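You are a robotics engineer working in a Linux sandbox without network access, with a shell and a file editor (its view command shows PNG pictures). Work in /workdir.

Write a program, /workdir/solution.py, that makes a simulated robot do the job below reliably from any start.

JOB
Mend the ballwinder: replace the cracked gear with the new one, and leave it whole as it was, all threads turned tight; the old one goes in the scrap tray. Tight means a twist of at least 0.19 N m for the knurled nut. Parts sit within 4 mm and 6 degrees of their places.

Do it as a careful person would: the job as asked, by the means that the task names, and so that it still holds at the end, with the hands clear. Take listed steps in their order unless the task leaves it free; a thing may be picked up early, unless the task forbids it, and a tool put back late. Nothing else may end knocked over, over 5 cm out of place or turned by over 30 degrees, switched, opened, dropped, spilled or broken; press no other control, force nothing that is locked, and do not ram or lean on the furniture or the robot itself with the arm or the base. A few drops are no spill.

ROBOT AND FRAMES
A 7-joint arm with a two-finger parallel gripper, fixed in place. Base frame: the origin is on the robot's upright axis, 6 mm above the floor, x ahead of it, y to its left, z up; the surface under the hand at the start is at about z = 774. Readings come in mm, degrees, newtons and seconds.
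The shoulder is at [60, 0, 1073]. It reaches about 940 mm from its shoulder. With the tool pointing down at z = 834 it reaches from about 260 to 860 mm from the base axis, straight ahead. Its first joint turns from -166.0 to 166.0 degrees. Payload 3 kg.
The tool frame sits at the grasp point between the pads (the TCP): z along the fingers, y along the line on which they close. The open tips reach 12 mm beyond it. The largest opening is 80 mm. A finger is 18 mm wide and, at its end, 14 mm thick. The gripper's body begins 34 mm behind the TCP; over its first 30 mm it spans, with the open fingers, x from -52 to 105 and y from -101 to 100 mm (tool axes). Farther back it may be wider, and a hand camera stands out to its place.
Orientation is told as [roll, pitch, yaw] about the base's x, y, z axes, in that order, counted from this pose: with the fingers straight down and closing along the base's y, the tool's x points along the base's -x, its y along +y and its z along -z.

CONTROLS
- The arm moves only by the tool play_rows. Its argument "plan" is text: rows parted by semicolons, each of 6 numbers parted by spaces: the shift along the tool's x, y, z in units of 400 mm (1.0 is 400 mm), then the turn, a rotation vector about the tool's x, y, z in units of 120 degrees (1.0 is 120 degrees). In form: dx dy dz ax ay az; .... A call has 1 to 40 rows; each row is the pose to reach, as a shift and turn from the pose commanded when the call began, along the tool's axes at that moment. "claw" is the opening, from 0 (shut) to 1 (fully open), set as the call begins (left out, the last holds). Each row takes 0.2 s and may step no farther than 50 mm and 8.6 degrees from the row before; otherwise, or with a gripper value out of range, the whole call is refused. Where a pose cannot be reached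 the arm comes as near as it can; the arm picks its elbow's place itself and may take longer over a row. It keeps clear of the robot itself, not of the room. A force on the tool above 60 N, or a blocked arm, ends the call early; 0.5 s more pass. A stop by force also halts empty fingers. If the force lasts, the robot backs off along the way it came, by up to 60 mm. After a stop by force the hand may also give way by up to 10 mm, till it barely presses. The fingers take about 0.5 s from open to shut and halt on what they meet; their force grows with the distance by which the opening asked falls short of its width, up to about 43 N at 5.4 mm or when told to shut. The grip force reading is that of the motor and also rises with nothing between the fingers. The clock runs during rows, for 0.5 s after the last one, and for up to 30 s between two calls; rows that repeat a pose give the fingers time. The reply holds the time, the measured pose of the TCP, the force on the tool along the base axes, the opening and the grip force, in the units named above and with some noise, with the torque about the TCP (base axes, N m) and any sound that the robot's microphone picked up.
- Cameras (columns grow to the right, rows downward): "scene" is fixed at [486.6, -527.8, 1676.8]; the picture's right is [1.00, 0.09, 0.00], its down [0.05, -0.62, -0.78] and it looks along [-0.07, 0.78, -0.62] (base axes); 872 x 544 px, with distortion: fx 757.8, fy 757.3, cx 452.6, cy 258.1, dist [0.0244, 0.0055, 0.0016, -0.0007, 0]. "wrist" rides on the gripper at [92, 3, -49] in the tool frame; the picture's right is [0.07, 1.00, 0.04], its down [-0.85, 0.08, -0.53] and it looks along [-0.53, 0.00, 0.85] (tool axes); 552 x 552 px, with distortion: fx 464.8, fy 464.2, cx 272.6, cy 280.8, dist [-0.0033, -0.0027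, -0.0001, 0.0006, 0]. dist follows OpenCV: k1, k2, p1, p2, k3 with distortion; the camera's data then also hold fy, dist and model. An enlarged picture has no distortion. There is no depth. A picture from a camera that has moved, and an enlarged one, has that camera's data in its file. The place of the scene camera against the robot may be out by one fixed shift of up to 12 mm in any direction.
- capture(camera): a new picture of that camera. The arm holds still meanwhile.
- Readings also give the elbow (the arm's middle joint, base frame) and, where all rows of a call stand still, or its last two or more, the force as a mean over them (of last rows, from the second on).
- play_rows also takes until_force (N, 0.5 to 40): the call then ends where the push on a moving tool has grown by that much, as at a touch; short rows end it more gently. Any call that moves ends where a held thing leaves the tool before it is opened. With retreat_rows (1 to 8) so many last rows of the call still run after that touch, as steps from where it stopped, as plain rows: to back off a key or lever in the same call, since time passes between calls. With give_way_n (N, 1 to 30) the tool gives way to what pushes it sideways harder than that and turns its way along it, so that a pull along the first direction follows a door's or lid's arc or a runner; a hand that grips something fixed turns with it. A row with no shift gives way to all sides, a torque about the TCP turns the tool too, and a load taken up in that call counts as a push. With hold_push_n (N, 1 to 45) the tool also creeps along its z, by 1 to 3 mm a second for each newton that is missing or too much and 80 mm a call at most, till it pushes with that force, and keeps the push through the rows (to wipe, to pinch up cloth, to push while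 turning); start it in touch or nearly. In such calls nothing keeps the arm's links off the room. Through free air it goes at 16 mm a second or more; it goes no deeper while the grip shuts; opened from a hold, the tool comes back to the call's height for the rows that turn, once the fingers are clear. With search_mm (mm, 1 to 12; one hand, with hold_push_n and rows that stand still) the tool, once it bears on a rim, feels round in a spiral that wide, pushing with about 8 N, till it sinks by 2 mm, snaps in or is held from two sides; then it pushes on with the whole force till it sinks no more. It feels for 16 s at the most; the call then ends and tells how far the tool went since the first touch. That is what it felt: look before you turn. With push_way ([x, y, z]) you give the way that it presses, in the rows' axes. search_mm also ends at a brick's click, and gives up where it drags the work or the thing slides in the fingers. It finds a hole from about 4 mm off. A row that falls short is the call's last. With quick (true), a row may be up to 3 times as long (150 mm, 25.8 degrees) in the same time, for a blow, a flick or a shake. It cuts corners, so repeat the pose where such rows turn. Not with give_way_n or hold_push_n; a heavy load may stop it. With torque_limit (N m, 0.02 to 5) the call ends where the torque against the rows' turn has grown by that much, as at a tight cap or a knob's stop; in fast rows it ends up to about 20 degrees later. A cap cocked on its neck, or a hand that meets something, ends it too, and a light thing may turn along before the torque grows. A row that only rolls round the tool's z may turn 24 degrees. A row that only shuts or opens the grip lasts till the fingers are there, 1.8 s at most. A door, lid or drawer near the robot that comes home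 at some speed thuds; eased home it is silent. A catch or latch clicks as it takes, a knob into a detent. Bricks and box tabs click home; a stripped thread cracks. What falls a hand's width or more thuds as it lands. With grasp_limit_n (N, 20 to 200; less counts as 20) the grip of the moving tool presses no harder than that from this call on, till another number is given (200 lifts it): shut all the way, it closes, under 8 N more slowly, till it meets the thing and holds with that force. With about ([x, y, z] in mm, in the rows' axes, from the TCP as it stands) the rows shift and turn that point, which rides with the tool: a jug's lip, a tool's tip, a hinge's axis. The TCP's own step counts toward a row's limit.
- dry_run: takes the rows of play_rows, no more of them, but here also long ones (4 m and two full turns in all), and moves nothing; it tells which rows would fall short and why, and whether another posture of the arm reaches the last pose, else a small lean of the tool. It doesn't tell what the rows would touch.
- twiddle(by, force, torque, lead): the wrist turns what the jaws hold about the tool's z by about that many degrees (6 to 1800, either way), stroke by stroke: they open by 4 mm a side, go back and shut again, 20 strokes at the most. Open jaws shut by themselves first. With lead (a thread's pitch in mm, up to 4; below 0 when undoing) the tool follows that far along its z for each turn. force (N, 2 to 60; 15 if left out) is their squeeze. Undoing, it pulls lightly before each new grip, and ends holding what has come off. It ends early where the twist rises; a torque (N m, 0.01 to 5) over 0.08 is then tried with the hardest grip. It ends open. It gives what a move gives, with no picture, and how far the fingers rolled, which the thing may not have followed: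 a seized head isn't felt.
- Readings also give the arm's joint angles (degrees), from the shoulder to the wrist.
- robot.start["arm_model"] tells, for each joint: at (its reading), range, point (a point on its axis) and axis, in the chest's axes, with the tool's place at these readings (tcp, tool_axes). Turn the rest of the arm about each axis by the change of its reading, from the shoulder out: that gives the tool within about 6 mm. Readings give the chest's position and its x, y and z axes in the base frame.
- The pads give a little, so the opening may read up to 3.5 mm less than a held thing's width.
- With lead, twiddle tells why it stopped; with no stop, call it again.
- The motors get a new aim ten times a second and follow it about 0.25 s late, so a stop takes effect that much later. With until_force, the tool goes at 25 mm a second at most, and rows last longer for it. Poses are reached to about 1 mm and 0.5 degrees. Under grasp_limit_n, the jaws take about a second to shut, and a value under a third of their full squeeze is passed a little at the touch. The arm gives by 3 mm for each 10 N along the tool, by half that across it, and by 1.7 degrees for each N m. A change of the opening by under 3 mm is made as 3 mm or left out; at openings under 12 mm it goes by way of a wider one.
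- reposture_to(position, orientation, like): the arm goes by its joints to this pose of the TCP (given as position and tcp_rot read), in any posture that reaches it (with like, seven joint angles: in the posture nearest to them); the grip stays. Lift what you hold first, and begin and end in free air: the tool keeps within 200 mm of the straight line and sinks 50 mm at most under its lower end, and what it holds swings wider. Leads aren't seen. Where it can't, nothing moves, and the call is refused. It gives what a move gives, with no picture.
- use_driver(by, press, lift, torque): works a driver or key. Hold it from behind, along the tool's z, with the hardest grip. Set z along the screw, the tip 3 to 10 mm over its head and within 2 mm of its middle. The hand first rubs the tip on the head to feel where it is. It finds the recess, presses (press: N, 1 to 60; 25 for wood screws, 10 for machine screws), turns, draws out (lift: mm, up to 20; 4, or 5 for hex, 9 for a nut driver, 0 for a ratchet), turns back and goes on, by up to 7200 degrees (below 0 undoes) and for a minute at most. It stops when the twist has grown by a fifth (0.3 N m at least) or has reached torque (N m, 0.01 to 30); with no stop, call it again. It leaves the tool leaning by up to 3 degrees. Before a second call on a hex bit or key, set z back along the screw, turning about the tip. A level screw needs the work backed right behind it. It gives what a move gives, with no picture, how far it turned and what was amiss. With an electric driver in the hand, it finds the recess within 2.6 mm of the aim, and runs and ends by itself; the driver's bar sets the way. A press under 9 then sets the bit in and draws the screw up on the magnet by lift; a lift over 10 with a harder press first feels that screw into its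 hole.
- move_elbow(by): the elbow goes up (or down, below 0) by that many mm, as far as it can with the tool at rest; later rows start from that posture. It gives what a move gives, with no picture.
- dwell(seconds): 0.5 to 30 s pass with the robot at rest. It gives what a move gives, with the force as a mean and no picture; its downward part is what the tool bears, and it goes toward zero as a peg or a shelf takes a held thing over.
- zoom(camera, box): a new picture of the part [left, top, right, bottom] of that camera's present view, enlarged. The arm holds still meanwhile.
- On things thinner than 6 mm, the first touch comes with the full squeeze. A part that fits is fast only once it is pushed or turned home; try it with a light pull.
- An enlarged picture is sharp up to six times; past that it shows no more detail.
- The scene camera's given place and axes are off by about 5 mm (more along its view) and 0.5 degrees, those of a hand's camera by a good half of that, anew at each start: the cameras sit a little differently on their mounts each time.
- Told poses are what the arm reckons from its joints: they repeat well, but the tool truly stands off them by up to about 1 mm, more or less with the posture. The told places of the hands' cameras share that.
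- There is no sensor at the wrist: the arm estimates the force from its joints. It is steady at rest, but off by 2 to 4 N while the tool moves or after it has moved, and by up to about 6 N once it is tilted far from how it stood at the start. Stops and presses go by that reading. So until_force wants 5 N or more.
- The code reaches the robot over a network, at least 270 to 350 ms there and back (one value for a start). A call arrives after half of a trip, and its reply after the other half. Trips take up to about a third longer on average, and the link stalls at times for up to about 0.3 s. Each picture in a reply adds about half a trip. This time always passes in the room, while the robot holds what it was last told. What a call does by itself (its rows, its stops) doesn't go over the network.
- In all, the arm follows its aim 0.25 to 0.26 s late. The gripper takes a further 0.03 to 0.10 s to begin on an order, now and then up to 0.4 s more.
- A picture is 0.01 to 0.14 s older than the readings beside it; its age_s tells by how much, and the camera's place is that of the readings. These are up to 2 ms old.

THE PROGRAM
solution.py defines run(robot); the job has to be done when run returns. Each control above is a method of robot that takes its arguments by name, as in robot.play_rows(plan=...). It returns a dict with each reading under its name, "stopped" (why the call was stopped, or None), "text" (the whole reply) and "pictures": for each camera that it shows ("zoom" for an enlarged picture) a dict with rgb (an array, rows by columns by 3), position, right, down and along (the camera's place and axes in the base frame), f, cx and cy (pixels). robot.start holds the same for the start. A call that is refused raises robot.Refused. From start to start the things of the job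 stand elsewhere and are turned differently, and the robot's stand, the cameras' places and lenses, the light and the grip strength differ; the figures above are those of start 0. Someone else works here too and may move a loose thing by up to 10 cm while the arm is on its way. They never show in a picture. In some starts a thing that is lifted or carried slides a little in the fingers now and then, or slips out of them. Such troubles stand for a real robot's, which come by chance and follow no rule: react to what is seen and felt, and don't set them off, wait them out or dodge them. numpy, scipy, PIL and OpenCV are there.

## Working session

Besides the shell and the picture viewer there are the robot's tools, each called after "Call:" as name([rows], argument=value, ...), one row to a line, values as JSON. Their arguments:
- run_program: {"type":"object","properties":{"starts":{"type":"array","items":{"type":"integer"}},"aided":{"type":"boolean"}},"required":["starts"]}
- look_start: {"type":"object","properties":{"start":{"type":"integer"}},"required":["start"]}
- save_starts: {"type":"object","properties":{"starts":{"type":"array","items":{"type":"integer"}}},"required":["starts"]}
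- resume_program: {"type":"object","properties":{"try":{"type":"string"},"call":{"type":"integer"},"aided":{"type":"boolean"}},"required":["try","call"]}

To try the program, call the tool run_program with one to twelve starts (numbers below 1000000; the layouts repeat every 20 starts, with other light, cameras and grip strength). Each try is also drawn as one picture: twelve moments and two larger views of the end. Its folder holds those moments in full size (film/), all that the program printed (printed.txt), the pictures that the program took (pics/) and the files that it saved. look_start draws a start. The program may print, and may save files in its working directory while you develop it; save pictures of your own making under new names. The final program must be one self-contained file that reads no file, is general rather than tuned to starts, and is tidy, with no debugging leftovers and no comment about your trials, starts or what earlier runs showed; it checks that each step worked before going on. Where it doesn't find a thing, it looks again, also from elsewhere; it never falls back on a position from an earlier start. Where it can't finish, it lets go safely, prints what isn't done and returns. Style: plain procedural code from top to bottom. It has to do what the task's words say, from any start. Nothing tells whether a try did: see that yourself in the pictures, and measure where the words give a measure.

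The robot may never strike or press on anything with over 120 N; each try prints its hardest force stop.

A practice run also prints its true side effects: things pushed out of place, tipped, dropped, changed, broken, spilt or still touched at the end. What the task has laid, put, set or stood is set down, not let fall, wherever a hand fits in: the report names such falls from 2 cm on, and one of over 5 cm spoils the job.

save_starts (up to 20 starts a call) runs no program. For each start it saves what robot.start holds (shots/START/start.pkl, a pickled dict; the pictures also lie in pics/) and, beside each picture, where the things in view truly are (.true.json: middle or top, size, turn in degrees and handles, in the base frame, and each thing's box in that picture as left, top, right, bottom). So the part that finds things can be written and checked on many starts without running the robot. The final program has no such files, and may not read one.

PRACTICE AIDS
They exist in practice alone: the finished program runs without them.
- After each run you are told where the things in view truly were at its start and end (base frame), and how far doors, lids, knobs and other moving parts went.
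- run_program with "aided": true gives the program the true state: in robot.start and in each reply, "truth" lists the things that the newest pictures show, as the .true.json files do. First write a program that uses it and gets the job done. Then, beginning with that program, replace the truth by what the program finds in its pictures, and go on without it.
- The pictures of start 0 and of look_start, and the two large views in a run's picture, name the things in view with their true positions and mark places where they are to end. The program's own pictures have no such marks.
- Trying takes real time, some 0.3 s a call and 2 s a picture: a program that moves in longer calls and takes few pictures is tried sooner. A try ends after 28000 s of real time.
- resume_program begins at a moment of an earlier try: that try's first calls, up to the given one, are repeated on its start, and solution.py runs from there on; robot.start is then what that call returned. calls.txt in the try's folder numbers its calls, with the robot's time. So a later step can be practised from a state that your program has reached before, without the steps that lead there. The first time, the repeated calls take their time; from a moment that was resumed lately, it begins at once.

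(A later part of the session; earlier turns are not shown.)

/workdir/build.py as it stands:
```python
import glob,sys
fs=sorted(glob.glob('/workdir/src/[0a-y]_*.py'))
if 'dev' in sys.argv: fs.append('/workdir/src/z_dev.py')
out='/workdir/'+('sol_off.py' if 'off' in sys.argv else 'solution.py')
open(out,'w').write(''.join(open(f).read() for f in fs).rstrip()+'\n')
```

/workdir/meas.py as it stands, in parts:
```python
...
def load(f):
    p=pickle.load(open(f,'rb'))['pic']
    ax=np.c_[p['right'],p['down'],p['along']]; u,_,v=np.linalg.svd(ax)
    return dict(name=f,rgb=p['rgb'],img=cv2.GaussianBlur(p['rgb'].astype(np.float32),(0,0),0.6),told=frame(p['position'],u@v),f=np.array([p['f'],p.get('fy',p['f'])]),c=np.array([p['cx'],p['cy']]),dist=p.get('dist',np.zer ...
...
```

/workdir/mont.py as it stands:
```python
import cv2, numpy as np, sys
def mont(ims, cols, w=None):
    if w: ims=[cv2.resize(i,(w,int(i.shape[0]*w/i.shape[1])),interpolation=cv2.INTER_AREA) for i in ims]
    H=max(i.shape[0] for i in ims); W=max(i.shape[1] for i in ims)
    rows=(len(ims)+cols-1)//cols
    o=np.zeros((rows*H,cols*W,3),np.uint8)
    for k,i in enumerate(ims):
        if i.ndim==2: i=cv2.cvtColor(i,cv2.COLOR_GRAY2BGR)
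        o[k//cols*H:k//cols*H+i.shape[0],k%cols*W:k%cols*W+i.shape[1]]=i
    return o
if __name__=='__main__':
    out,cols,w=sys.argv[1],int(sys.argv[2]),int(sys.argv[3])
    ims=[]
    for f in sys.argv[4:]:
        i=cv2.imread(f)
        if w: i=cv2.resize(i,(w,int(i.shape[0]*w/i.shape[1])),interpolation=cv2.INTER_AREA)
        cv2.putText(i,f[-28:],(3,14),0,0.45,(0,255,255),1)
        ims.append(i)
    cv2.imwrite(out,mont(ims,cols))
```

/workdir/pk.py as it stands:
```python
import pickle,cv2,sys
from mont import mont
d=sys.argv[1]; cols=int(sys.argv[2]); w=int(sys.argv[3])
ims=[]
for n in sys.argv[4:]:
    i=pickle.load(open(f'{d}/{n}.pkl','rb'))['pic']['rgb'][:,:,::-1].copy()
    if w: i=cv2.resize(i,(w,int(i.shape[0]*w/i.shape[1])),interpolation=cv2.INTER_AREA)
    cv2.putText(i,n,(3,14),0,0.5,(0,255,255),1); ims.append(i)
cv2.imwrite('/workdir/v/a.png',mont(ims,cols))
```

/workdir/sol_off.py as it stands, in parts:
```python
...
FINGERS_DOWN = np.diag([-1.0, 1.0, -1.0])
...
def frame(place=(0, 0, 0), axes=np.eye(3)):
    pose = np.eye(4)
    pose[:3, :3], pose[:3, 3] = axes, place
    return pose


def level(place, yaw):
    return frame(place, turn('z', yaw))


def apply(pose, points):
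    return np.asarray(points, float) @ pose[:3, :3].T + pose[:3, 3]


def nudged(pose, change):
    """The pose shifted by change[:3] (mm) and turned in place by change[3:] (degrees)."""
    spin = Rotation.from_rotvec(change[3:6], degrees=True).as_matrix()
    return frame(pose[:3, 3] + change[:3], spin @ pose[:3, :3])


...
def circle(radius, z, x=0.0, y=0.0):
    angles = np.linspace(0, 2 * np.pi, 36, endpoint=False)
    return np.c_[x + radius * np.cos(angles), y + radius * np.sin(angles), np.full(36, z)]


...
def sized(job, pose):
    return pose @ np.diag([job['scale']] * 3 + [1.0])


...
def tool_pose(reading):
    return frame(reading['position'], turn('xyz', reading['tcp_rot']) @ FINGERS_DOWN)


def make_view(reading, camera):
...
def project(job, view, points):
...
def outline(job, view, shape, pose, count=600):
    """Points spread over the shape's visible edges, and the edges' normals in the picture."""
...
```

```bash
cd /workdir && cat src/c_vision.py && cat t1.py && cat lib0.py
```

```text
# ---------------------------------------------------------------- matching shapes to pictures

def tool_pose(reading):
    return frame(reading['position'], turn('xyz', reading['tcp_rot']) @ FINGERS_DOWN)


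def make_view(reading, camera):
    picture = reading['pictures'][camera]
    left, _, right = np.linalg.svd(np.c_[picture['right'], picture['down'], picture['along']])
    gap = reading['gripper_width'] / 2
    finger = solid(rectangle(-12, 12, gap - 0.5, gap + 30, -34), rectangle(-10, 10, gap - 0.5, gap + 16, 13))
    fingers = placed(joined(finger, placed(finger, level((0, 0, 0), 180))), tool_pose(reading))
    return dict(camera=camera, image=cv2.GaussianBlur(np.asarray(picture['rgb'], np.float32), (0, 0), 0.8),
                told=frame(picture['position'], left @ right), hiding=fingers['bodies'],
                focal=np.array([picture['f'], picture.get('fy', picture['f'])]),
                centre=np.array([picture['cx'], picture['cy']]), dist=picture.get('dist', np.zeros(5)))


def eye_of(job, view):
    return view['told'] @ job['mount'] if view['camera'] == 'wrist' else view['told']


def project(job, view, points):
    eye = eye_of(job, view)
    local = (points - eye[:3, 3]) @ eye[:3, :3]
    depth = np.maximum(local[..., 2], 1.0)
    x, y = local[..., 0] / depth, local[..., 1] / depth
    k1, k2, p1, p2, _ = view['dist']
    r2 = np.minimum(x * x + y * y, 1.0)
    gain = 1 + k1 * r2 + k2 * r2 * r2 + np.clip(2 * (p1 * y + p2 * x), -0.1, 0.1)
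    return np.stack([x * gain + p2 * r2, y * gain + p1 * r2], -1) * view['focal'] + view['centre']


def in_picture(view, pixels, margin=3):
    return np.all((pixels > margin) & (pixels < np.array(view['image'].shape[1::-1]) - 1 - margin), -1)


def hidden(bodies, points, eye):
    behind = np.zeros(len(points), bool)
    for normals, reach in bodies:
        slope = (eye - points) @ normals.T
        cut = (reach - 0.1 - points @ normals.T) / np.where(abs(slope) < 1e-9, 1e-9, slope)
        behind |= np.where(slope < 0, cut, 0).max(1, initial=0) < np.where(slope >= 0, cut, 1).min(1, initial=1)
    return behind


def in_sight(job, view, points):
    return in_picture(view, project(job, view, points)) & ~hidden(view['hiding'], points, eye_of(job, view)[:3, 3])


def colours_at(view, pixels):
    grid = pixels.astype(np.float32).reshape(len(pixels), -1, 2)
    colours = cv2.remap(view['image'], grid, None, cv2.INTER_CUBIC, borderMode=cv2.BORDER_REPLICATE)
    return colours.reshape(*pixels.shape[:-1], 3)


def outline(job, view, shape, pose, count=600):
    """Points spread over the shape's visible edges, and the edges' normals in the picture."""
    to_base = sized(job, pose)
    eye = apply(np.linalg.inv(to_base), eye_of(job, view)[:3, 3])
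    left, right = (np.sum((eye - shape['start']) * shape[side], 1) > 0 for side in ('left', 'right'))
    shown = (left != right) | (left & shape['crease'])
    start, end = shape['start'][shown], shape['end'][shown]
    run_of = project(job, view, apply(to_base, end)) - project(job, view, apply(to_base, start))
    lengths = np.clip(np.linalg.norm(run_of, axis=1), 1e-6, 900)
    total = np.cumsum(lengths)
    marks = np.arange(0, total[-1], max(2.5, total[-1] / count))
    edge = np.searchsorted(total, marks)
    points = end[edge] + (start - end)[edge] * ((total[edge] - marks) / lengths[edge])[:, None]
    seen = in_sight(job, view, apply(to_base, points)) & ~hidden(shape['bodies'], points, eye)
    return points[seen], (unit(run_of)[edge, ::-1] * [-1, 1])[seen]


def edge_maps(view):
    """For eight directions, how much of an edge lies within two pixels of each pixel (0 to 1)."""
    if 'edges' not in view:
        dx, dy = (cv2.Sobel(view['image'], -1, *order, scale=1 / 8) for order in ((1, 0), (0, 1)))
        slopes = [np.linalg.norm(np.cos(a) * dx + np.sin(a) * dy, axis=2) for a in np.arange(8) * np.pi / 8]
        clean = [np.maximum(slopes[k] - 1.5 * slopes[k - 4], 0).astype(np.float32) for k in range(8)]
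        maps = [cv2.blur(cv2.dilate(edge ** 2 / (edge ** 2 + 12), np.ones((3, 3))), (3, 3)) for edge in clean]
        view['edges'] = np.pad(maps, ((0, 0), (1, 1), (1, 1)), constant_values=0.2)
    return view['edges']


def search(job, view, shape, poses, shifts, keep=4):
    """The few poses, out of every pose with every shift, whose outline lies best on the picture's edges."""
    maps = edge_maps(view)
    found = []
    for pose in poses:
        points, normals = outline(job, view, shape, pose, 260)
        if len(points) < 12:
            continue
        points = apply(sized(job, pose), points)
        direction = np.round(np.arctan2(normals[:, 1], normals[:, 0]) * 8 / np.pi).astype(int) % 8
        left = shifts
        for every, survivors in ((max(1, len(points) // 20), 10 + len(shifts) // 20), (1, 1)):
            pixels = (project(job, view, points[::every] + left[:, None]) + 1.5).astype(int)
            columns, rows = (np.clip(pixels[..., k], 0, maps.shape[2 - k] - 1) for k in (0, 1))
            scores = maps[direction[::every], rows, columns].mean(1)
            left = left[np.argsort(-scores)[:survivors]]
        found.append((scores.max() - 0.5 / np.sqrt(len(points)), frame(left[0]) @ pose))
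    best = []
    for _, pose in sorted(found, key=lambda item: -item[0]):
        if len(best) < keep and all(np.abs((pose - other)[:3] * [25, 25, 25, 1]).max() > 3 for other in best):
            best.append(pose)
    return best


def nearest_edges(view, pixels, normals, reach):
    """How far along each normal the likeliest edge lies, and how much it is to be trusted (0 to 1)."""
    steps = np.arange(-reach - 1.5, reach + 1.6, 0.5)
    lines = pixels[:, None] + normals[:, None] * steps[:, None]
    aside = (normals[:, ::-1] * [1, -1])[:, None]
    before, middle, after = (colours_at(view, lines + k * aside) for k in (-1, 0, 1))
    profile = (before + middle + after) / 3
    slope = np.linalg.norm(profile[:, 2:] - profile[:, :-2], axis=2)
    askew = np.linalg.norm(after - before, axis=2)[:, 2:-2] / 2
    low, peak, high = slope[:, :-2], slope[:, 1:-1], slope[:, 2:]
    strength = np.where((peak > low) & (peak >= high) & (peak > 1.7 * askew) & (peak > 1.5), peak, 0)
    offsets = steps[2:-2] + np.clip(0.25 * (low - high) / np.minimum(low - 2 * peak + high, -1e-6), -0.5, 0.5)
    choice = np.arange(len(pixels)), np.argmax(strength ** 0.6 * np.exp(-2 * (offsets / reach) ** 2), 1)
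    return offsets[choice], strength[choice] ** 2 / (strength[choice] ** 2 + 9)


def fit(job, views, shape, pose, spread, axes=np.eye(3)):
    """Slides the outline onto the pictures' edges; spread tells how far each shift and turn (along axes)
    may go. Gives the pose and the share of the outline that lies on an edge."""
    basis = np.kron(np.eye(2), axes) * np.asarray(spread, float)
    change = np.zeros(6)
    for reach in (6, 4, 3, 2, 2):
        rows, offsets, trust = [], [], []
        trials = [nudged(pose, basis @ (change + step)) for step in np.vstack([np.zeros(6), 0.01 * np.eye(6)])]
        for view in views:
            points, normals = outline(job, view, shape, trials[0])
            if len(points) >= 12:
                pixels = np.array([project(job, view, apply(sized(job, trial), points)) for trial in trials])
                rows.append(np.sum((pixels[1:] - pixels[0]) * normals, 2).T / 0.01)
                offset, weight = nearest_edges(view, pixels[0], normals, reach)
                offsets.append(offset)
                trust.append(weight)
        if not rows:
            return pose, 0.0
        rows, offsets, trust = np.vstack(rows), np.concatenate(offsets), np.concatenate(trust)
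        step = np.zeros(6)
        for _ in range(5):
            weight = trust / (1 + ((offsets - rows @ step) / (0.4 * reach)) ** 2) ** 2
            step = np.linalg.solve(rows.T * weight @ rows + np.eye(6), rows.T @ (weight * offsets) - change)
        change += step
    return nudged(pose, basis @ change), float(np.mean(trust * (abs(offsets - rows @ step) < 1)))


def square_grid(half, step, first=(1, 0, 0), second=(0, 1, 0)):
    line = np.arange(-np.ceil(half / step), np.ceil(half / step) + 1) * step
    return (line[:, None, None] * np.array(first) + line[:, None] * np.array(second)).reshape(-1, 3)


def match(job, view, shape, guess, reach, swing, spread=(3, 3, 0.3, 0, 0, 3)):
    """Fits of the shape within reach (mm) and swing (degrees about the upright) of the guess, best first."""
    step = 3.5 * np.linalg.norm(guess[:3, 3] - view['told'][:3, 3]) / view['focal'][0]
    radius = np.linalg.norm((shape['start'] @ guess[:3, :3].T)[:, :2], axis=1).max()
    turns = np.linspace(-swing, swing, 1 + 2 * int(np.ceil(np.radians(swing) * radius / (1.8 * step))))
    tiles = square_grid(max(reach - 50, 0), 100)
    poses = [nudged(guess, np.r_[tile, 0, 0, angle]) for tile in tiles for angle in turns
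             if in_picture(view, project(job, view, guess[:3, 3] + tile), -60)]
    rough = search(job, view, shape, poses, square_grid(min(reach, 50), step), 2 if reach < 20 else 6)
    return sorted((fit(job, [view], shape, pose, spread) for pose in rough), key=lambda item: -item[1])


def tooth_turn(job, view, pose, radius, height, teeth):
    """How far a gear is turned from having a gap along the pose's x axis, by the bright tops of its teeth."""
    angles = np.linspace(0, 2 * np.pi, 24 * teeth, endpoint=False)
    wave = 0
    for ring in (radius - 1, radius, radius + 1):
        points = apply(sized(job, pose), np.c_[ring * np.cos(angles), ring * np.sin(angles), 0 * angles + height])
        light = colours_at(view, project(job, view, points))[:, 0].clip(1).reshape(teeth, 24) ** 2
        seen = in_sight(job, view, points).reshape(teeth, 24).all(1, keepdims=True)
        wave += np.sum((seen * light / light.mean(1, keepdims=True)).ravel() * np.exp(1j * teeth * angles))
    return np.degrees(np.angle(-wave)) / teeth

from sol_off import *
import pickle,time,glob
def L(f):
    d=pickle.load(open(f,'rb')); return make_view(dict(pictures={'wrist':d['pic']},position=d['pos'],tcp_rot=d['rot'],gripper_width=80),'wrist')
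job=dict(scale=1.018,mount=nudged(np.eye(4),np.array([4.51,-2.21,-.82,-.12,.24,0])),fitted=['old gear'])
op=winder_shape(job); job['fitted']=['cover','spool','crank','nut']; wh=winder_shape(job)
r7='runs/007_start18/'
for n,sh,g,sw,fs in [('whole',wh,level((570.8,-93.3,796.9),-79),180,['runs/002_start18/w0.pkl','runs/002_start18/w2.pkl']),('open',op,level((565.9,-73.6,797),-79.3),180,[r7+'base0.pkl']),('cover',COVER,level((390.8,-110,771.7),-79),90,[r7+'cover0.pkl',r7+'cover2.pkl']),('spool',SPOOL,level((389.6,-289.3,771.5),0),0,[r7+'spool0.pkl',r7+'spool1.pkl']),('gear',GEAR_BLANK,level((510,-292.6,796.5),140.6),0,[r7+'gear0.pkl',r7+'gear1.pkl',r7+'base2.pkl']),('crank',CRANK,level((395.1,70.6,771.6),-82),180,[r7+'crank0.pkl',r7+'crank3.pkl']),('nut',NUT,level((399.6,151.9,771.7),0),0,[r7+'crank0.pkl',r7+'crank3.pkl'])]+[('tray%d'%k,tray_shape(k),level((627,117,797),171),45,[r7+'tray0.pkl',r7+'tray2.pkl']) for k in (85,87,89,91)]:
    for f in fs:
        v=L(f); t=time.time(); m=match(job,v,sh,nudged(g,np.array([33,-41,0,0,0,20 if sw else 0])),130,sw)
        print(n,f[-10:],'%.1fs'%(time.time()-t),(m[0][0]-g)[:3,3].round(1),round(wrap(yaw_of(m[0][0])-yaw_of(g)),1),[(round(q,2),int(np.linalg.norm((p-g)[:3,3]))) for p,q in m],tooth_turn(job,v,m[0][0],23.3,7.6,20).round(1) if n=='gear' else '')
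W=level((565.9,-73.6,797),-79.3)
for k in range(8):
    v=L(r7+f'base{k}.pkl'); print([round(tooth_turn(job,v,W@frame((x*1.018,0,15.3)),r,7.6,n),1) for x,r,n in ((CRANK_X,33,28),(GEAR_X,23.3,20),(SPOOL_X,13.7,12))])
import numpy as np, cv2, pickle
from scipy.spatial.transform import Rotation as Rot
R0=np.diag([-1.,1.,-1.])
S={}
def rz(a): return Rot.from_euler('z',a,degrees=True).as_matrix()
def ry(a): return Rot.from_euler('y',a,degrees=True).as_matrix()
def rx(a): return Rot.from_euler('x',a,degrees=True).as_matrix()
def pose_of(r): return np.array(r['position'],float), Rot.from_euler('xyz',r['tcp_rot'],degrees=True).as_matrix()@R0
def init(robot):
    S['robot']=robot; S['p'],S['R']=pose_of(robot.start); S['r']=robot.start; S['n']=0
def down(yaw): return rz(yaw)@R0
def go(p,R=None,step=40,turn=8,hold=0,**kw):
    p=np.array(p,float); R=S['R'] if R is None else R
    d=S['R'].T@(p-S['p']); w=Rot.from_matrix(S['R'].T@R).as_rotvec(degrees=True)
    n=int(max(1,np.ceil(np.linalg.norm(d)/step),np.ceil(np.linalg.norm(w)/turn)))
    n=min(n,40-hold)
    rows=[np.r_[d/400,w/120]*min(1,(i+1)/n) for i in range(n+hold)]
    r=S['robot'].play_rows(plan='; '.join(' '.join('%.6f'%v for v in q) for q in rows),**kw)
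    S['r']=r
    pm,Rm=pose_of(r)
    if r['stopped'] or 'hold_push_n' in kw or 'give_way_n' in kw: S['p'],S['R']=pm,Rm
    elif Rot.from_matrix(Rm.T@R).magnitude()>0.04:
        print('FELL SHORT'); S['p'],S['R']=pm,Rm
    else: S['p'],S['R']=p,R
    return r
def brief(tag,r=None):
    r=r or S['r']
    print(tag,'t',r['time'],r['position'],r['tcp_rot'],'F',r['wrist_force'],'T',r['ft_torque'],'w',r['gripper_width'],r['grasp_force'],'stop',(r['stopped'] or '')[:70])
def snap(name,cam='wrist',box=None):
    r=S['robot'].capture(camera=cam) if box is None else S['robot'].zoom(camera=cam,box=[int(v) for v in box])
    pic=r['pictures'][cam if box is None else 'zoom']
    pickle.dump(dict(pic=pic,truth=r.get('truth'),pos=r.get('position'),rot=r.get('tcp_rot')),open(f'{name}.pkl','wb'))
    return pic,r
def proj(c,P):
    d=np.asarray(P,float)-c['position']; z=d@c['along']
    return np.stack([c['cx']+c['f']*(d@c['right'])/z,c['cy']+c.get('fy',c['f'])*(d@c['down'])/z],-1)
def thing(tr,name):
    tr=tr['things'] if isinstance(tr,dict) else tr
    for t in tr:
        if t['name']==name: return t
def claw(w,**kw):
    return go(S['p'],hold=2,claw=w/80,**kw)
def extra(r):
    print('   >>',[l for l in r['text'].split('\n') if l.split(':')[0] not in ('time','position','tcp_rot','wrist_force','ft_torque','gripper_width','grasp_force','elbow','chest position','chest axes','joint angles',"joints allow a turn about the tool's z of") and l!=r['stopped']])
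Z=np.array([0,0,1.])
def put(xy,z,w,hi):
    go([xy[0],xy[1],S['p'][2]]); go([xy[0],xy[1],z+8]); brief('above')
    r=go([xy[0],xy[1],z-5],step=2,until_force=6); brief('down'); extra(r)
    claw(w); brief('open'); go([xy[0],xy[1],hi])
def show(r,*names):
    for n in names:
        t=thing(r['truth'],n)
        if t: print('      ',n,t['centre'],t['size'],t['yaw'],t['tilt'],t['foot_top_z'])

def yaw_now(): return np.degrees(np.arctan2(-S['R'][1,0],-S['R'][0,0]))
def aim(P,yaw,dist,tilt=0):
    R=rz(yaw)@ry(tilt)@R0
    cam=np.array([90,0,-50.]); al=np.array([-0.53,0,0.85])
    return go(P-R@(cam+al*dist),R)
def zsnap(name,P,rad):
    pic,r=snap(name+'_full')
    u=proj(pic,P); k=max(46,pic['f']*rad/((P-pic['position'])@pic['along']))
    u=np.clip(u,k,552-k)
    return snap(name,'wrist',[u[0]-k,u[1]-k,u[0]+k,u[1]+k])
def exact(p,R=None,v=False):
    p=np.array(p,float); R=S['R'] if R is None else R
    r=go(p,R); out=[]
    for i in range(3):
        pm,Rm=pose_of(r); w=Rot.from_matrix(R@Rm.T).as_rotvec()
        out.append(str((p-pm).round(1))+str(np.degrees(w).round(1)))
        if i==2 or (np.linalg.norm(p-pm)<0.3 and np.linalg.norm(w)<0.005): break
        r=go(S['p']+p-pm,Rot.from_rotvec(w).as_matrix()@S['R'])
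    if v: print('exact',*out)
def rise(d,**kw): return go(S['p']+d*Z,**kw)
def brief(tag,r=None):
    r=r or S['r']
    print(tag,r['position'],r['tcp_rot'][2],'F',r['wrist_force'],'Tz',r['ft_torque'][2],'w',r['gripper_width'],(r['stopped'] or '')[:50],[l for l in r['text'].split('\n') if 'sound' in l or 'heard' in l] or '')
```

```bash
cd /workdir && cat > off.py <<'EOF'
from sol_off import *
import pickle,time,glob,json
def start(n): return pickle.load(open(f'/workdir/shots/{n}/start.pkl','rb'))
_s=start(18)
_p=_s['pictures']['wrist']
CAM18=np.linalg.inv(tool_pose(_s))@frame(_p['position'],np.c_[_p['right'],_p['down'],_p['along']])
def L(f):
    d=pickle.load(open(f,'rb')); p=d['pic']
    T=frame(p['position'],np.c_[p['right'],p['down'],p['along']])@np.linalg.inv(CAM18)
    rot=Rotation.from_matrix(T[:3,:3]@FINGERS_DOWN).as_euler('xyz',degrees=True)
    return make_view(dict(pictures={'wrist':p},position=T[:3,3],tcp_rot=rot,gripper_width=80),'wrist')
def draw(job,v,items,scale=1,crop=None):
    im=cv2.resize(v['image'].clip(0,255).astype(np.uint8)[...,::-1],None,fx=scale,fy=scale,interpolation=cv2.INTER_CUBIC)
    for k,(sh,pose) in enumerate(items):
        pts,_=outline(job,v,sh,pose)
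        for u in project(job,v,apply(sized(job,pose),pts)):
            u=(u+.5)*scale-.5
            cv2.circle(im,(int(round(u[0])),int(round(u[1]))),0 if scale<2 else 1,[(0,0,255),(0,255,0),(255,0,255),(0,255,255)][k%4],-1)
    return im
EOF
sed -i '1,4d' t1.py && sed -i '1i from off import *' t1.py && python3 build.py off && python3 t1.py; python3 -c "
from off import *
s=start(18); print(s.keys()); print(s['text']); print({k:v for k,v in s['pictures']['wrist'].items() if k!='rgb'}); print(s['arm_model'])"
```

```text
whole t18/w0.pkl 5.5s [ 0.5 -0.1 -0.1] 0.3 [(0.7, 0), (0.43, 70), (0.38, 2), (0.36, 4), (0.35, 10), (0.34, 98)] 
whole t18/w2.pkl 9.1s [ 0.3 -0.   0.3] 0.1 [(0.8, 0), (0.48, 98), (0.4, 98), (0.35, 8), (0.22, 94), (0.12, 117)] 
open /base0.pkl 5.8s [ 0.2 -0.   0.2] 0.0 [(0.76, 0), (0.56, 0), (0.41, 20), (0.4, 7), (0.4, 10), (0.3, 5)] 
cover cover0.pkl 1.2s [ 0.   0.2 -0.1] -0.0 [(0.88, 0), (0.56, 68), (0.53, 170), (0.53, 68), (0.52, 97), (0.48, 96)] 
cover cover2.pkl 4.5s [ 0.1  0.2 -0. ] -0.1 [(0.97, 0), (0.84, 174), (0.71, 160), (0.53, 98), (0.53, 98), (0.34, 157)] 
spool spool0.pkl 0.1s [ 0.2  0.4 -0.2] 0.1 [(0.82, 0), (0.34, 5), (0.24, 147), (0.15, 144), (0.13, 143), (0.12, 22)] 
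spool spool1.pkl 0.1s [ 0.1  0.3 -0.1] 0.3 [(0.82, 0), (0.35, 5), (0.21, 147), (0.15, 31), (0.12, 140), (0.0, 167)] 
gear /gear0.pkl 0.2s [-0.2  0.2 -0.2] -0.4 [(0.75, 0), (0.65, 106), (0.25, 120), (0.2, 22), (0.2, 16), (0.02, 131)] 0.1
gear /gear1.pkl 0.1s [ 0.1 -0.1 -0.1] -0.8 [(0.77, 0), (0.39, 148), (0.26, 89), (0.22, 17), (0.2, 12), (0.2, 139)] 0.1
gear /base2.pkl 0.1s [-0.1 -1.8  0.1] -0.1 [(0.66, 1), (0.3, 17), (0.24, 132), (0.24, 12), (0.15, 102)] -0.6
crank crank0.pkl 4.5s [ 0.1 -0.2  0.1] -0.2 [(0.75, 0), (0.5, 3), (0.18, 86), (0.14, 92), (0.0, 151), (0.0, 155)] 
crank crank3.pkl 2.2s [-0.2  0.1  0. ] -0.0 [(0.83, 0), (0.48, 5), (0.46, 5), (0.46, 0), (0.34, 0), (0.22, 1)] 
nut crank0.pkl 0.1s [ 0.2 -0.3  0.3] -0.1 [(0.72, 0), (0.35, 157), (0.34, 16), (0.17, 170), (0.12, 114), (0.0, 114)] 
nut crank3.pkl 0.1s [-0.3  0.1  0.1] 0.8 [(0.83, 0), (0.19, 39), (0.17, 102), (0.13, 125), (0.12, 70), (0.12, 181)] 
tray85 /tray0.pkl 1.2s [ -69.4 -133.5   -0. ] 19.7 [(0.89, 150), (0.55, 3), (0.55, 183), (0.43, 150), (0.36, 190), (0.35, 2)] 
tray85 /tray2.pkl 1.2s [3.1 0.2 0.4] -0.1 [(0.66, 3), (0.56, 182), (0.39, 91), (0.31, 4), (0.3, 6), (0.3, 2)] 
tray87 /tray0.pkl 1.3s [ 160.1 -109.6    0. ] 11.1 [(0.98, 194), (0.91, 154), (0.87, 186), (0.6, 3), (0.42, 151), (0.32, 191)] 
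tray87 /tray2.pkl 1.2s [160.8 -89.5   0. ] 10.0 [(0.59, 184), (0.54, 3), (0.4, 5), (0.33, 5), (0.33, 2), (0.3, 91)] 
tray89 /tray0.pkl 1.2s [ 161.3 -110.8    0. ] 10.5 [(0.9, 195), (0.9, 153), (0.85, 187), (0.58, 2), (0.5, 152), (0.46, 195)] 
tray89 /tray2.pkl 1.1s [1.1 1.3 0.7] -0.1 [(0.64, 1), (0.4, 4), (0.38, 6), (0.33, 2), (0.31, 6), (0.28, 92)] 
tray91 /tray0.pkl 1.2s [ -71.9 -137.1   -0. ] 19.7 [(0.9, 154), (0.79, 152), (0.58, 187), (0.55, 1), (0.49, 155), (0.39, 195)] 
tray91 /tray2.pkl 1.1s [162.8 -88.2   0. ] 10.0 [(0.6, 185), (0.56, 1), (0.39, 3), (0.38, 3), (0.3, 3), (0.23, 89)] 
[np.float64(2.8), np.float64(3.4), np.float64(-14.6)]
[np.float64(2.9), np.float64(3.2), np.float64(14.9)]
[np.float64(2.7), np.float64(3.3), np.float64(-14.9)]
[np.float64(2.9), np.float64(3.4), np.float64(14.5)]
[np.float64(3.0), np.float64(3.3), np.float64(-13.7)]
[np.float64(2.5), np.float64(3.1), np.float64(14.7)]
[np.float64(2.8), np.float64(3.4), np.float64(14.8)]
[np.float64(2.9), np.float64(3.4), np.float64(-14.6)]
dict_keys(['stopped', 'text', 'time', 'position', 'tcp_rot', 'wrist_force', 'ft_torque', 'gripper_width', 'grasp_force', 'joint angles', 'elbow', 'chest position', 'chest axes', 'pictures', 'arm_model'])
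time: 0.0
position: [476.4, -47.6, 1113.1]
tcp_rot: [0.0, -0.1, 0.0]
wrist_force: [0.0, 0.1, 0.0]
ft_torque: [0.0, 0.0, 0.0]
gripper_width: 80.1
grasp_force: 0.0
joint angles: [-5.2, -24.3, -1.2, 137.4, -0.5, 66.7, -6.1]
elbow: [5.2, 2.9, 1394.9]
chest position: [0.2, -0.0, 1073.2]
chest axes: [[1.0, -0.0001, 0.0], [0.0001, 1.0, 0.0], [0.0, 0.0, 1.0]]
{'position': array([ 386.3,  -54.5, 1161.7]), 'right': array([ 0.05  ,  0.9977, -0.0468]), 'down': array([ 0.856 , -0.0187,  0.5166]), 'along': array([ 0.5146, -0.066 , -0.8549]), 'f': 439.7, 'cx': 274.4, 'cy': 279.3, 'fy': 440.8, 'dist': array([ 0.0239, -0.0008,  0.0003,  0.0005,  0.    ]), 'model': 'radial', 'age_s': 0.042}
{'at': [-5.15, -24.28, -1.24, 137.42, -0.49, 66.73, -6.06], 'range': [[-164.0, 164.0], [-99.0, 99.0], [-164.0, 164.0], [6.0, 174.0], [-164.0, 164.0], [-33.0, 179.0], [-209.0, 119.0]], 'point': [[60.0, 0.0, 0.0], [60.0, 0.0, 0.0], [-69.4, 11.7, 288.0], [5.3, 3.1, 322.0], [388.6, -38.4, 246.9], [388.6, -38.4, 246.9], [476.3, -47.6, 140.1]], 'axis': [[0.0, 0.0, 1.0], [0.0898, 0.996, 0.0], [-0.4096, 0.0369, 0.9115], [0.1094, 0.994, 0.0089], [0.9144, -0.0972, -0.3931], [0.1061, 0.9944, 0.001], [0.0023, 0.0007, -1.0]], 'slides': [False, False, False, False, False, False, False], 'tcp': [476.6, -47.6, 40.1], 'tool_axes': [[-1.0, 0.0005, -0.0023], [0.0005, 1.0, 0.0007], [0.0023, 0.0007, -1.0]]}
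```

```bash
cd /workdir && ls runs/007_start18/*.pkl | xargs -n1 basename | tr '\n' ' ' && python3 pk.py runs/007_start18 3 520 tray0 tray1 tray2 base0 base2 crank0; head -c 2500 all.txt
```

```text
base0.pkl base1.pkl base2.pkl base3.pkl base4.pkl base5.pkl base6.pkl base7.pkl cover0.pkl cover1.pkl cover2.pkl cover3.pkl crank0.pkl crank1.pkl crank2.pkl crank3.pkl gear0.pkl gear1.pkl gear2.pkl hand0.pkl hand1.pkl hand2.pkl scene.pkl spool0.pkl spool1.pkl spool2.pkl spool3.pkl tray0.pkl tray1.pkl tray2.pkl 0 [58.7, 492.8, 1102.4] [0, 0, 0] [60.5, -12.2, 27.9, 126, 6.3, 65, 85.3] [0.1, 0, 1072.9] [ 486.6 -527.8 1676.8]
    ballwinder base [538, 400, 839] [216, 92, 81] -52 0 [799, 880]
    large gear [501, 448, 841] [71, 71, 54] -52 0 [814, 868]
    new gear [640, 238, 809] [52, 52, 21] 65 0 [799, 820]
    gear cover [531, 410, 845] [180, 84, 15] -52 0 [837, 852]
    winding spool [560, 372, 880] [54, 54, 79] -52 0 [841, 919]
    crank [487, 466, 876] [70, 25, 35] 128 0 [858, 893]
    knurled nut [501, 448, 876] [27, 27, 17] -52 0 [868, 885]
    scrap [451, 605, 802] [77, 77] 164 None None
1 [391.4, 123.7, 1058.6] [0, 0, 0] [24.4, -34.3, -3.7, 153.4, -2.4, 60.9, 22.5] [0.1, 0.1, 1072.8] [  -5.8  564.7 1559.6]
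    ballwinder base [491, 290, 852] [224, 95, 84] -34 0 [810, 894]
    large gear [439, 325, 853] [74, 74, 56] -34 0 [826, 881]
    new gear [577, 78, 821] [53, 53, 22] 115 0 [810, 832]
    gear cover [481, 297, 857] [187, 87, 16] -34 0 [849, 865]
    winding spool [522, 269, 894] [56, 56, 81] -34 0 [853, 935]
    crank [420, 339, 890] [73, 26, 37] 146 0 [871, 908]
    knurled nut [439, 325, 890] [28, 28, 18] -34 0 [881, 899]
    scrap [375, 484, 814] [73, 73] 130 None None
2 [192.4, 443.8, 1106.7] [-0.1, 0, 0] [73.2, -16, 0.2, 130.7, 0.1, 65.4, 73.3] [0.1, 0.1, 1073] [-332.1  325.2 1575.8]
    ballwinder base [240, 539, 850] [211, 90, 79] 6 0 [810, 889]
    large gear [182, 532, 851] [69, 69, 52] 6 0 [825, 878]
    new gear [407, 535, 821] [50, 50, 21] 133 0 [810, 831]
    gear cover [229, 537, 855] [176, 82, 15] 6 0 [848, 863]
    winding spool [275, 543, 890] [52, 52, 77] 6 0 [851, 928]
    crank [160, 530, 886] [68, 24, 35] -174 0 [868, 903]
    knurled nut [182, 532, 886] [26, 26, 17] 6 0 [878, 894]
    scrap [-4, 636, 815] [76, 76] 168 None None
3 [255, 489.8, 1092] [0, -0.1, 0.1] [67, -4.4, 1.3, 120.6, 0, 63.8, 68.2] [-0, 0.1, 1073.1] [-283.3  321.6 1550.6]
    ballwinder base [215, 607, 834] [211, 90, 79] -16 0 [794, 873]
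    large gear [159, 622, 835] [70, 70, 53] -16 0 [809, 862]
    new gear [440, 521, 804] [50, 50, 21] 150 0 [794, 815]
    gear cover [204, 610, 839] [177, 83, 15] -16 0 [831, 847]
    winding spool [250, 597, 874] [53, 53, 77] -16 0 [835, 912]
    crank [137, 628, 869] [69, 24, 35] 165 0 [852, 887]
    knurled nut [159, 622, 870] [26, 26, 17] -16 0 [861, 878]
    scrap [17, 624, 798] [74, 74] 3 None None
4 [-154.4, 469.3, 1044.6] [0, 0, 0] [72.6, -5, 41.3, 127.1, 3.9, 56.7, 111.6] [-0.1, 0.2, 1073] [ 585.3  244.3 1582.8]
    ba
```

View /workdir/v/a.png

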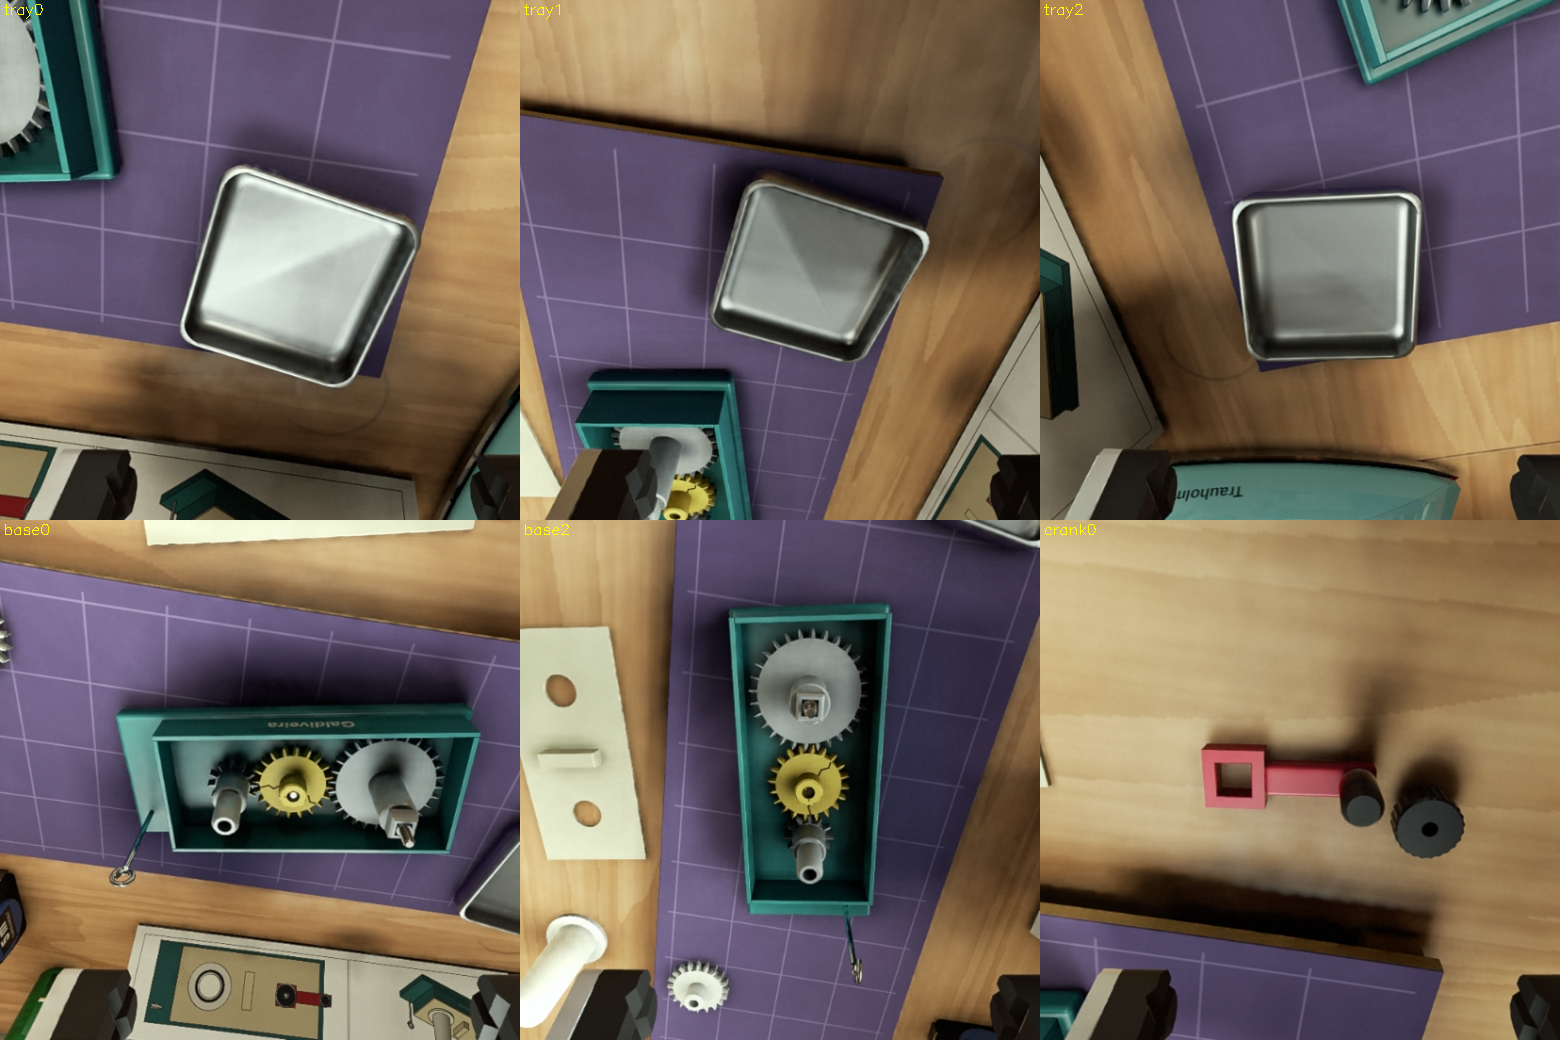

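View /workdir/start0/pics/000_scene.png

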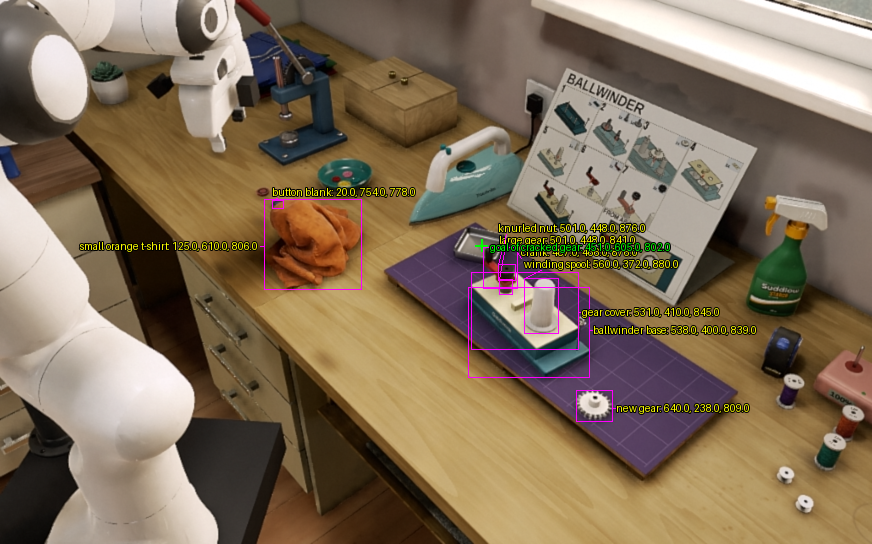

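```bash
cd /workdir && cat > t2.py <<'EOF'
from off import *
job=dict(scale=1.0,mount=nudged(np.eye(4),np.array([4.51,-2.21,-.82,-.12,.24,0])))
r7='runs/007_start18/'
vs=[L(r7+f'tray{k}.pkl') for k in range(3)]
def lip(side,r,h):
    return np.vstack([circle(r, h, x * (side / 2 - r), y * (side / 2 - r))[np.arange(9 * k, 9 * k + 10, 3) % 36] for k, (x, y) in enumerate([(1, 1), (-1, 1), (-1, -1), (1, -1)])])
res=[]
for side in range(80,98,1):
  for r in (5,7,9,11):
    for h in (16,19,22):
      p,q=fit(job,vs,rim(lip(side,r,h)),level((627,117,797),171),(3,3,3,0,0,3))
      res.append((round(q,2),side,r,round(h+p[2,3]-797,1),p[:2,3].round(1),p,h))
res.sort(key=lambda x:-x[0])
for x in res[:16]: print(x[:5])
x=res[0]
cv2.imwrite('v/a.png',np.hstack([draw(job,v,[(rim(lip(x[1],x[2],x[6])),x[5])],2)[300:880,340:920] for v in vs]))
EOF
python3 t2.py; python3 - <<'EOF'
import pickle,json
d=pickle.load(open('/workdir/runs/007_start18/base2.pkl','rb'))
print(json.dumps(d['truth'])[:2500])
EOF
ls runs/007_start18 runs/007_start18/pics | tail -n 20 | tr '\n' ' '; tail -5 runs/012_start18/calls.txt
```

```text
(0.9, 87, 11, np.float64(18.8), array([628.7, 117.9]))
(0.87, 90, 11, np.float64(18.9), array([628.8, 117.8]))
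(0.86, 90, 9, np.float64(18.9), array([628.8, 117.9]))
(0.82, 86, 11, np.float64(20.2), array([628.6, 117.5]))
(0.82, 88, 9, np.float64(19.1), array([628. , 117.2]))
(0.82, 88, 9, np.float64(19.1), array([628. , 117.2]))
(0.82, 89, 5, np.float64(17.4), array([628.1, 117.7]))
(0.82, 89, 9, np.float64(17.4), array([628.1, 117.7]))
(0.82, 90, 7, np.float64(18.9), array([628.7, 117.9]))
(0.81, 87, 11, np.float64(20.4), array([628.1, 118. ]))
(0.81, 88, 9, np.float64(19.1), array([628. , 117.2]))
(0.81, 89, 5, np.float64(17.4), array([628.1, 117.7]))
(0.81, 89, 9, np.float64(17.4), array([628.1, 117.7]))
(0.8, 88, 7, np.float64(19.1), array([628. , 117.2]))
(0.8, 88, 7, np.float64(19.1), array([628. , 117.2]))
(0.8, 88, 7, np.float64(19.1), array([628. , 117.2]))
[{"name": "ballwinder base", "centre": [567.0, -85.0, 838.0], "size": [219.0, 93.0, 82.0], "yaw": -79.0, "tilt": 0, "foot_top_z": [797.0, 879.0]}, {"name": "large gear", "centre": [556.0, -26.0, 839.0], "size": [72.0, 72.0, 55.0], "yaw": -83.0, "tilt": 0, "foot_top_z": [812.0, 867.0]}, {"name": "small gear", "centre": [574.0, -122.0, 838.0], "size": [33.0, 33.0, 52.0], "yaw": -80.0, "tilt": 0, "foot_top_z": [812.0, 864.0]}, {"name": "new gear", "centre": [510.0, -292.0, 807.0], "size": [52.0, 52.0, 21.0], "yaw": 141.0, "tilt": 0, "foot_top_z": [797.0, 818.0]}, {"name": "gear cover", "centre": [390.0, -110.0, 780.0], "size": [183.0, 86.0, 16.0], "yaw": -79.0, "tilt": 0, "foot_top_z": [772.0, 787.0]}, {"name": "winding spool", "centre": [389.0, -289.0, 812.0], "size": [55.0, 55.0, 80.0], "yaw": -79.0, "tilt": 0, "foot_top_z": [772.0, 852.0]}, {"name": "crank", "centre": [391.0, 93.0, 790.0], "size": [71.0, 25.0, 36.0], "yaw": 98.0, "tilt": 0, "foot_top_z": [772.0, 808.0]}, {"name": "knurled nut", "centre": [399.0, 151.0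, 781.0], "size": [27.0, 27.0, 18.0], "yaw": 78.0, "tilt": 0, "foot_top_z": [772.0, 789.0]}, {"name": "cracked gear", "centre": [567.0, -83.0, 823.0], "size": [52.0, 52.0, 21.0], "yaw": -76.0, "tilt": 0, "foot_top_z": [812.0, 834.0]}, {"name": "scrap", "top": [627.0, 117.0, 800.0], "size": [85.0, 85.0], "yaw": 171.0}, {"name": "purple project board", "centre": [576.0, -124.0, 784.0], "size": [596.0, 219.0, 25.0], "yaw": -89.0, "tilt": 0, "foot_top_z": [772.0, 797.0]}, {"name": "scrap tray", "centre": [627.0, 117.0, 806.0], "size": [91.0, 91.0, 20.0], "yaw": 171.0, "tilt": 0, "foot_top_z": [797.0, 816.0]}, {"name": "ballwinder leaflet", "centre": [868.0, 17.0, 904.0], "size": [420.0, 193.0, 265.0], "yaw": -89.0, "tilt": 0, "foot_top_z": [772.0, 1037.0]}, {"name": "tape measure", "centre": [771.0, -326.0, 805.0], "size": [77.0, 33.0, 66.0], "yaw": -178.0, "tilt": 1, "foot_top_z": [772.0, 838.0]}, {"name": "starch bottle trigger", "centre": [932.0, -243.0, 952.0], "handles": [[937.0, -239.0, 947.0]], "moves": "turns", "axis": [-0.64, 0.77, 0.0], "pivot": [929.0, -246.0, 975.0], "now": -0.0, "shut_open": [0.0, 20.0]}, {"name": "starch bottle", "centre": [909.0, -263.0, 884.0], "size": [99.0, 52.0, 225.0], "yaw": -140.0, "tilt": 0, "foot_top_z": [772.0, 997.0]}]
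393_wrist.json 393_wrist.png 397_wrist.json 397_wrist.png 401_wrist.json 401_wrist.png 405_wrist.json 405_wrist.png 410_wrist.json 410_wrist.png 414_wrist.json 414_wrist.png 418_wrist.json 418_wrist.png 422_wrist.json 422_wrist.png 426_wrist.json 426_wrist.png 430_wrist.json 430_wrist.png 678 1153.6 s play_rows
679 1155.3 s play_rows
680 1156.3 s play_rows
681 1158.7 s play_rows
682 1159.8 s play_rows
```

View /workdir/v/a.png

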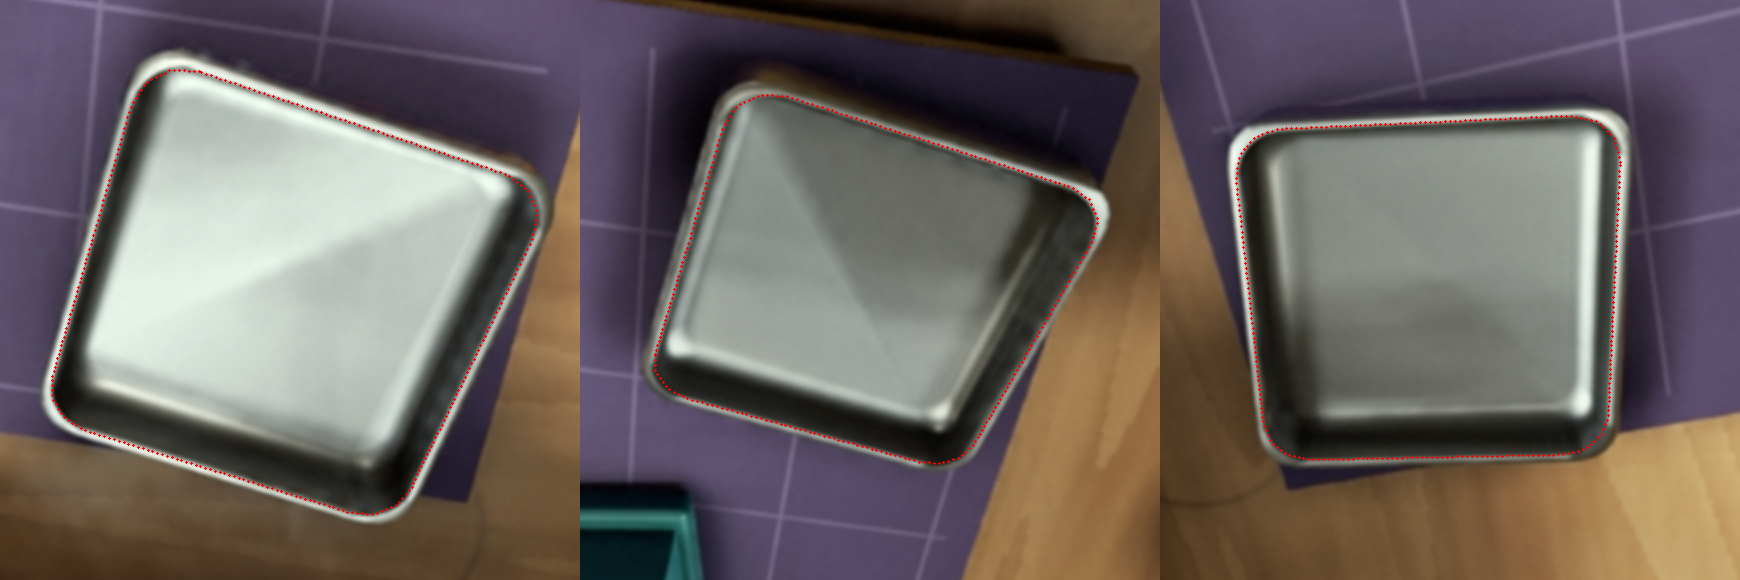

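```bash
cd /workdir && sed -n '/^def run/,$p' solution.py | head -70; tail -n 32 runs/012_start18/printed.txt | cut -c1-220; grep -h -i -m3 "until\|push\|touch" runs/006_start18/printed.txt | cut -c1-400; grep -n "def stroke" -A14 solution.py
```

```text
def run(robot):
    init(robot)
    yaw=-79.3
    p=S['p'].copy(); a=50
    for k in range(24):
        a-=10 if k<3 else 4
        if k==16: p[2]-=5
        if a<-20: a=45; go(p+(5*Z if k>15 else 0),down(yaw+49),turn=20)
        r0=claw(0)
        r=go(p,down(yaw+a)); r1=claw(35)
        t=thing(r['truth'],'knurled nut'); b=thing(r['truth'],'ballwinder base'); c=thing(r['truth'],'crank')
        print(a,r['wrist_force'][2],r0['ft_torque'][2],r['ft_torque'][2],r1['ft_torque'][2],'d %.2f'%(r['ft_torque'][2]-r1['ft_torque'][2]),r['tcp_rot'][2],t['yaw'],c['yaw'],b['yaw'],[k for k in r if k not in r1 and k!='pictures'])
        if k>15: go(p+5*Z)
        if abs(b['yaw']-yaw)>20: break
40 0.7 -0.06 -0.02 0.0 d -0.02 -39.2 136.0 99.0 -79.0 []
30 1.0 0.0 -0.03 -0.01 d -0.02 -49.5 126.0 99.0 -79.0 []
20 0.9 -0.01 -0.08 -0.1 d 0.02 -59.2 116.0 99.0 -79.0 []
16 0.8 -0.09 0.01 -0.01 d 0.02 -63.2 112.0 99.0 -79.0 []
12 0.2 0.0 0.09 0.05 d 0.04 -67.1 108.0 99.0 -79.0 []
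8 -0.1 0.06 0.14 0.09 d 0.05 -71.4 104.0 99.0 -79.0 []
4 0.1 0.09 0.02 -0.03 d 0.05 -75.1 100.0 99.0 -79.0 []
0 0.0 -0.03 0.01 0.05 d -0.04 -79.1 96.0 99.0 -79.0 []
-4 -0.2 0.03 0.11 0.0 d 0.11 -83.1 92.0 99.0 -79.0 []
-8 -0.4 0.01 0.13 0.0 d 0.13 -87.0 88.0 99.0 -79.0 []
-12 2.2 0.06 0.05 -0.06 d 0.11 -90.8 85.0 99.0 -79.0 []
-16 -1.0 -0.08 0.15 -0.13 d 0.28 -94.9 81.0 99.0 -79.0 []
-20 -1.0 -0.15 0.23 -0.09 d 0.32 -98.7 77.0 99.0 -79.0 []
45 0.4 -0.14 0.1 -0.1 d 0.20 -33.8 77.0 99.0 -79.0 []
41 0.7 0.01 0.24 -0.08 d 0.32 -37.6 75.0 99.0 -79.0 []
37 1.7 -0.05 0.27 -0.14 d 0.41 -41.5 71.0 99.0 -79.0 []
33 12.2 -0.11 0.27 -0.11 d 0.38 -45.5 68.0 99.0 -79.0 []
29 13.0 -0.18 0.45 -0.04 d 0.49 -49.3 65.0 99.0 -79.0 []
25 11.1 -0.05 0.41 -0.03 d 0.44 -53.3 61.0 99.0 -79.0 []
21 10.4 0.03 0.49 -0.19 d 0.68 -57.2 58.0 99.0 -79.0 []
17 10.4 -0.1 0.71 -0.02 d 0.73 -61.1 55.0 99.0 -79.0 []
13 10.9 0.04 0.54 -0.05 d 0.59 -64.9 52.0 99.0 -79.0 []
9 14.7 0.11 0.76 0.03 d 0.73 -68.6 49.0 99.0 -79.0 []
5 10.6 0.12 0.82 0.11 d 0.71 -73.0 48.0 99.0 -79.0 []
```

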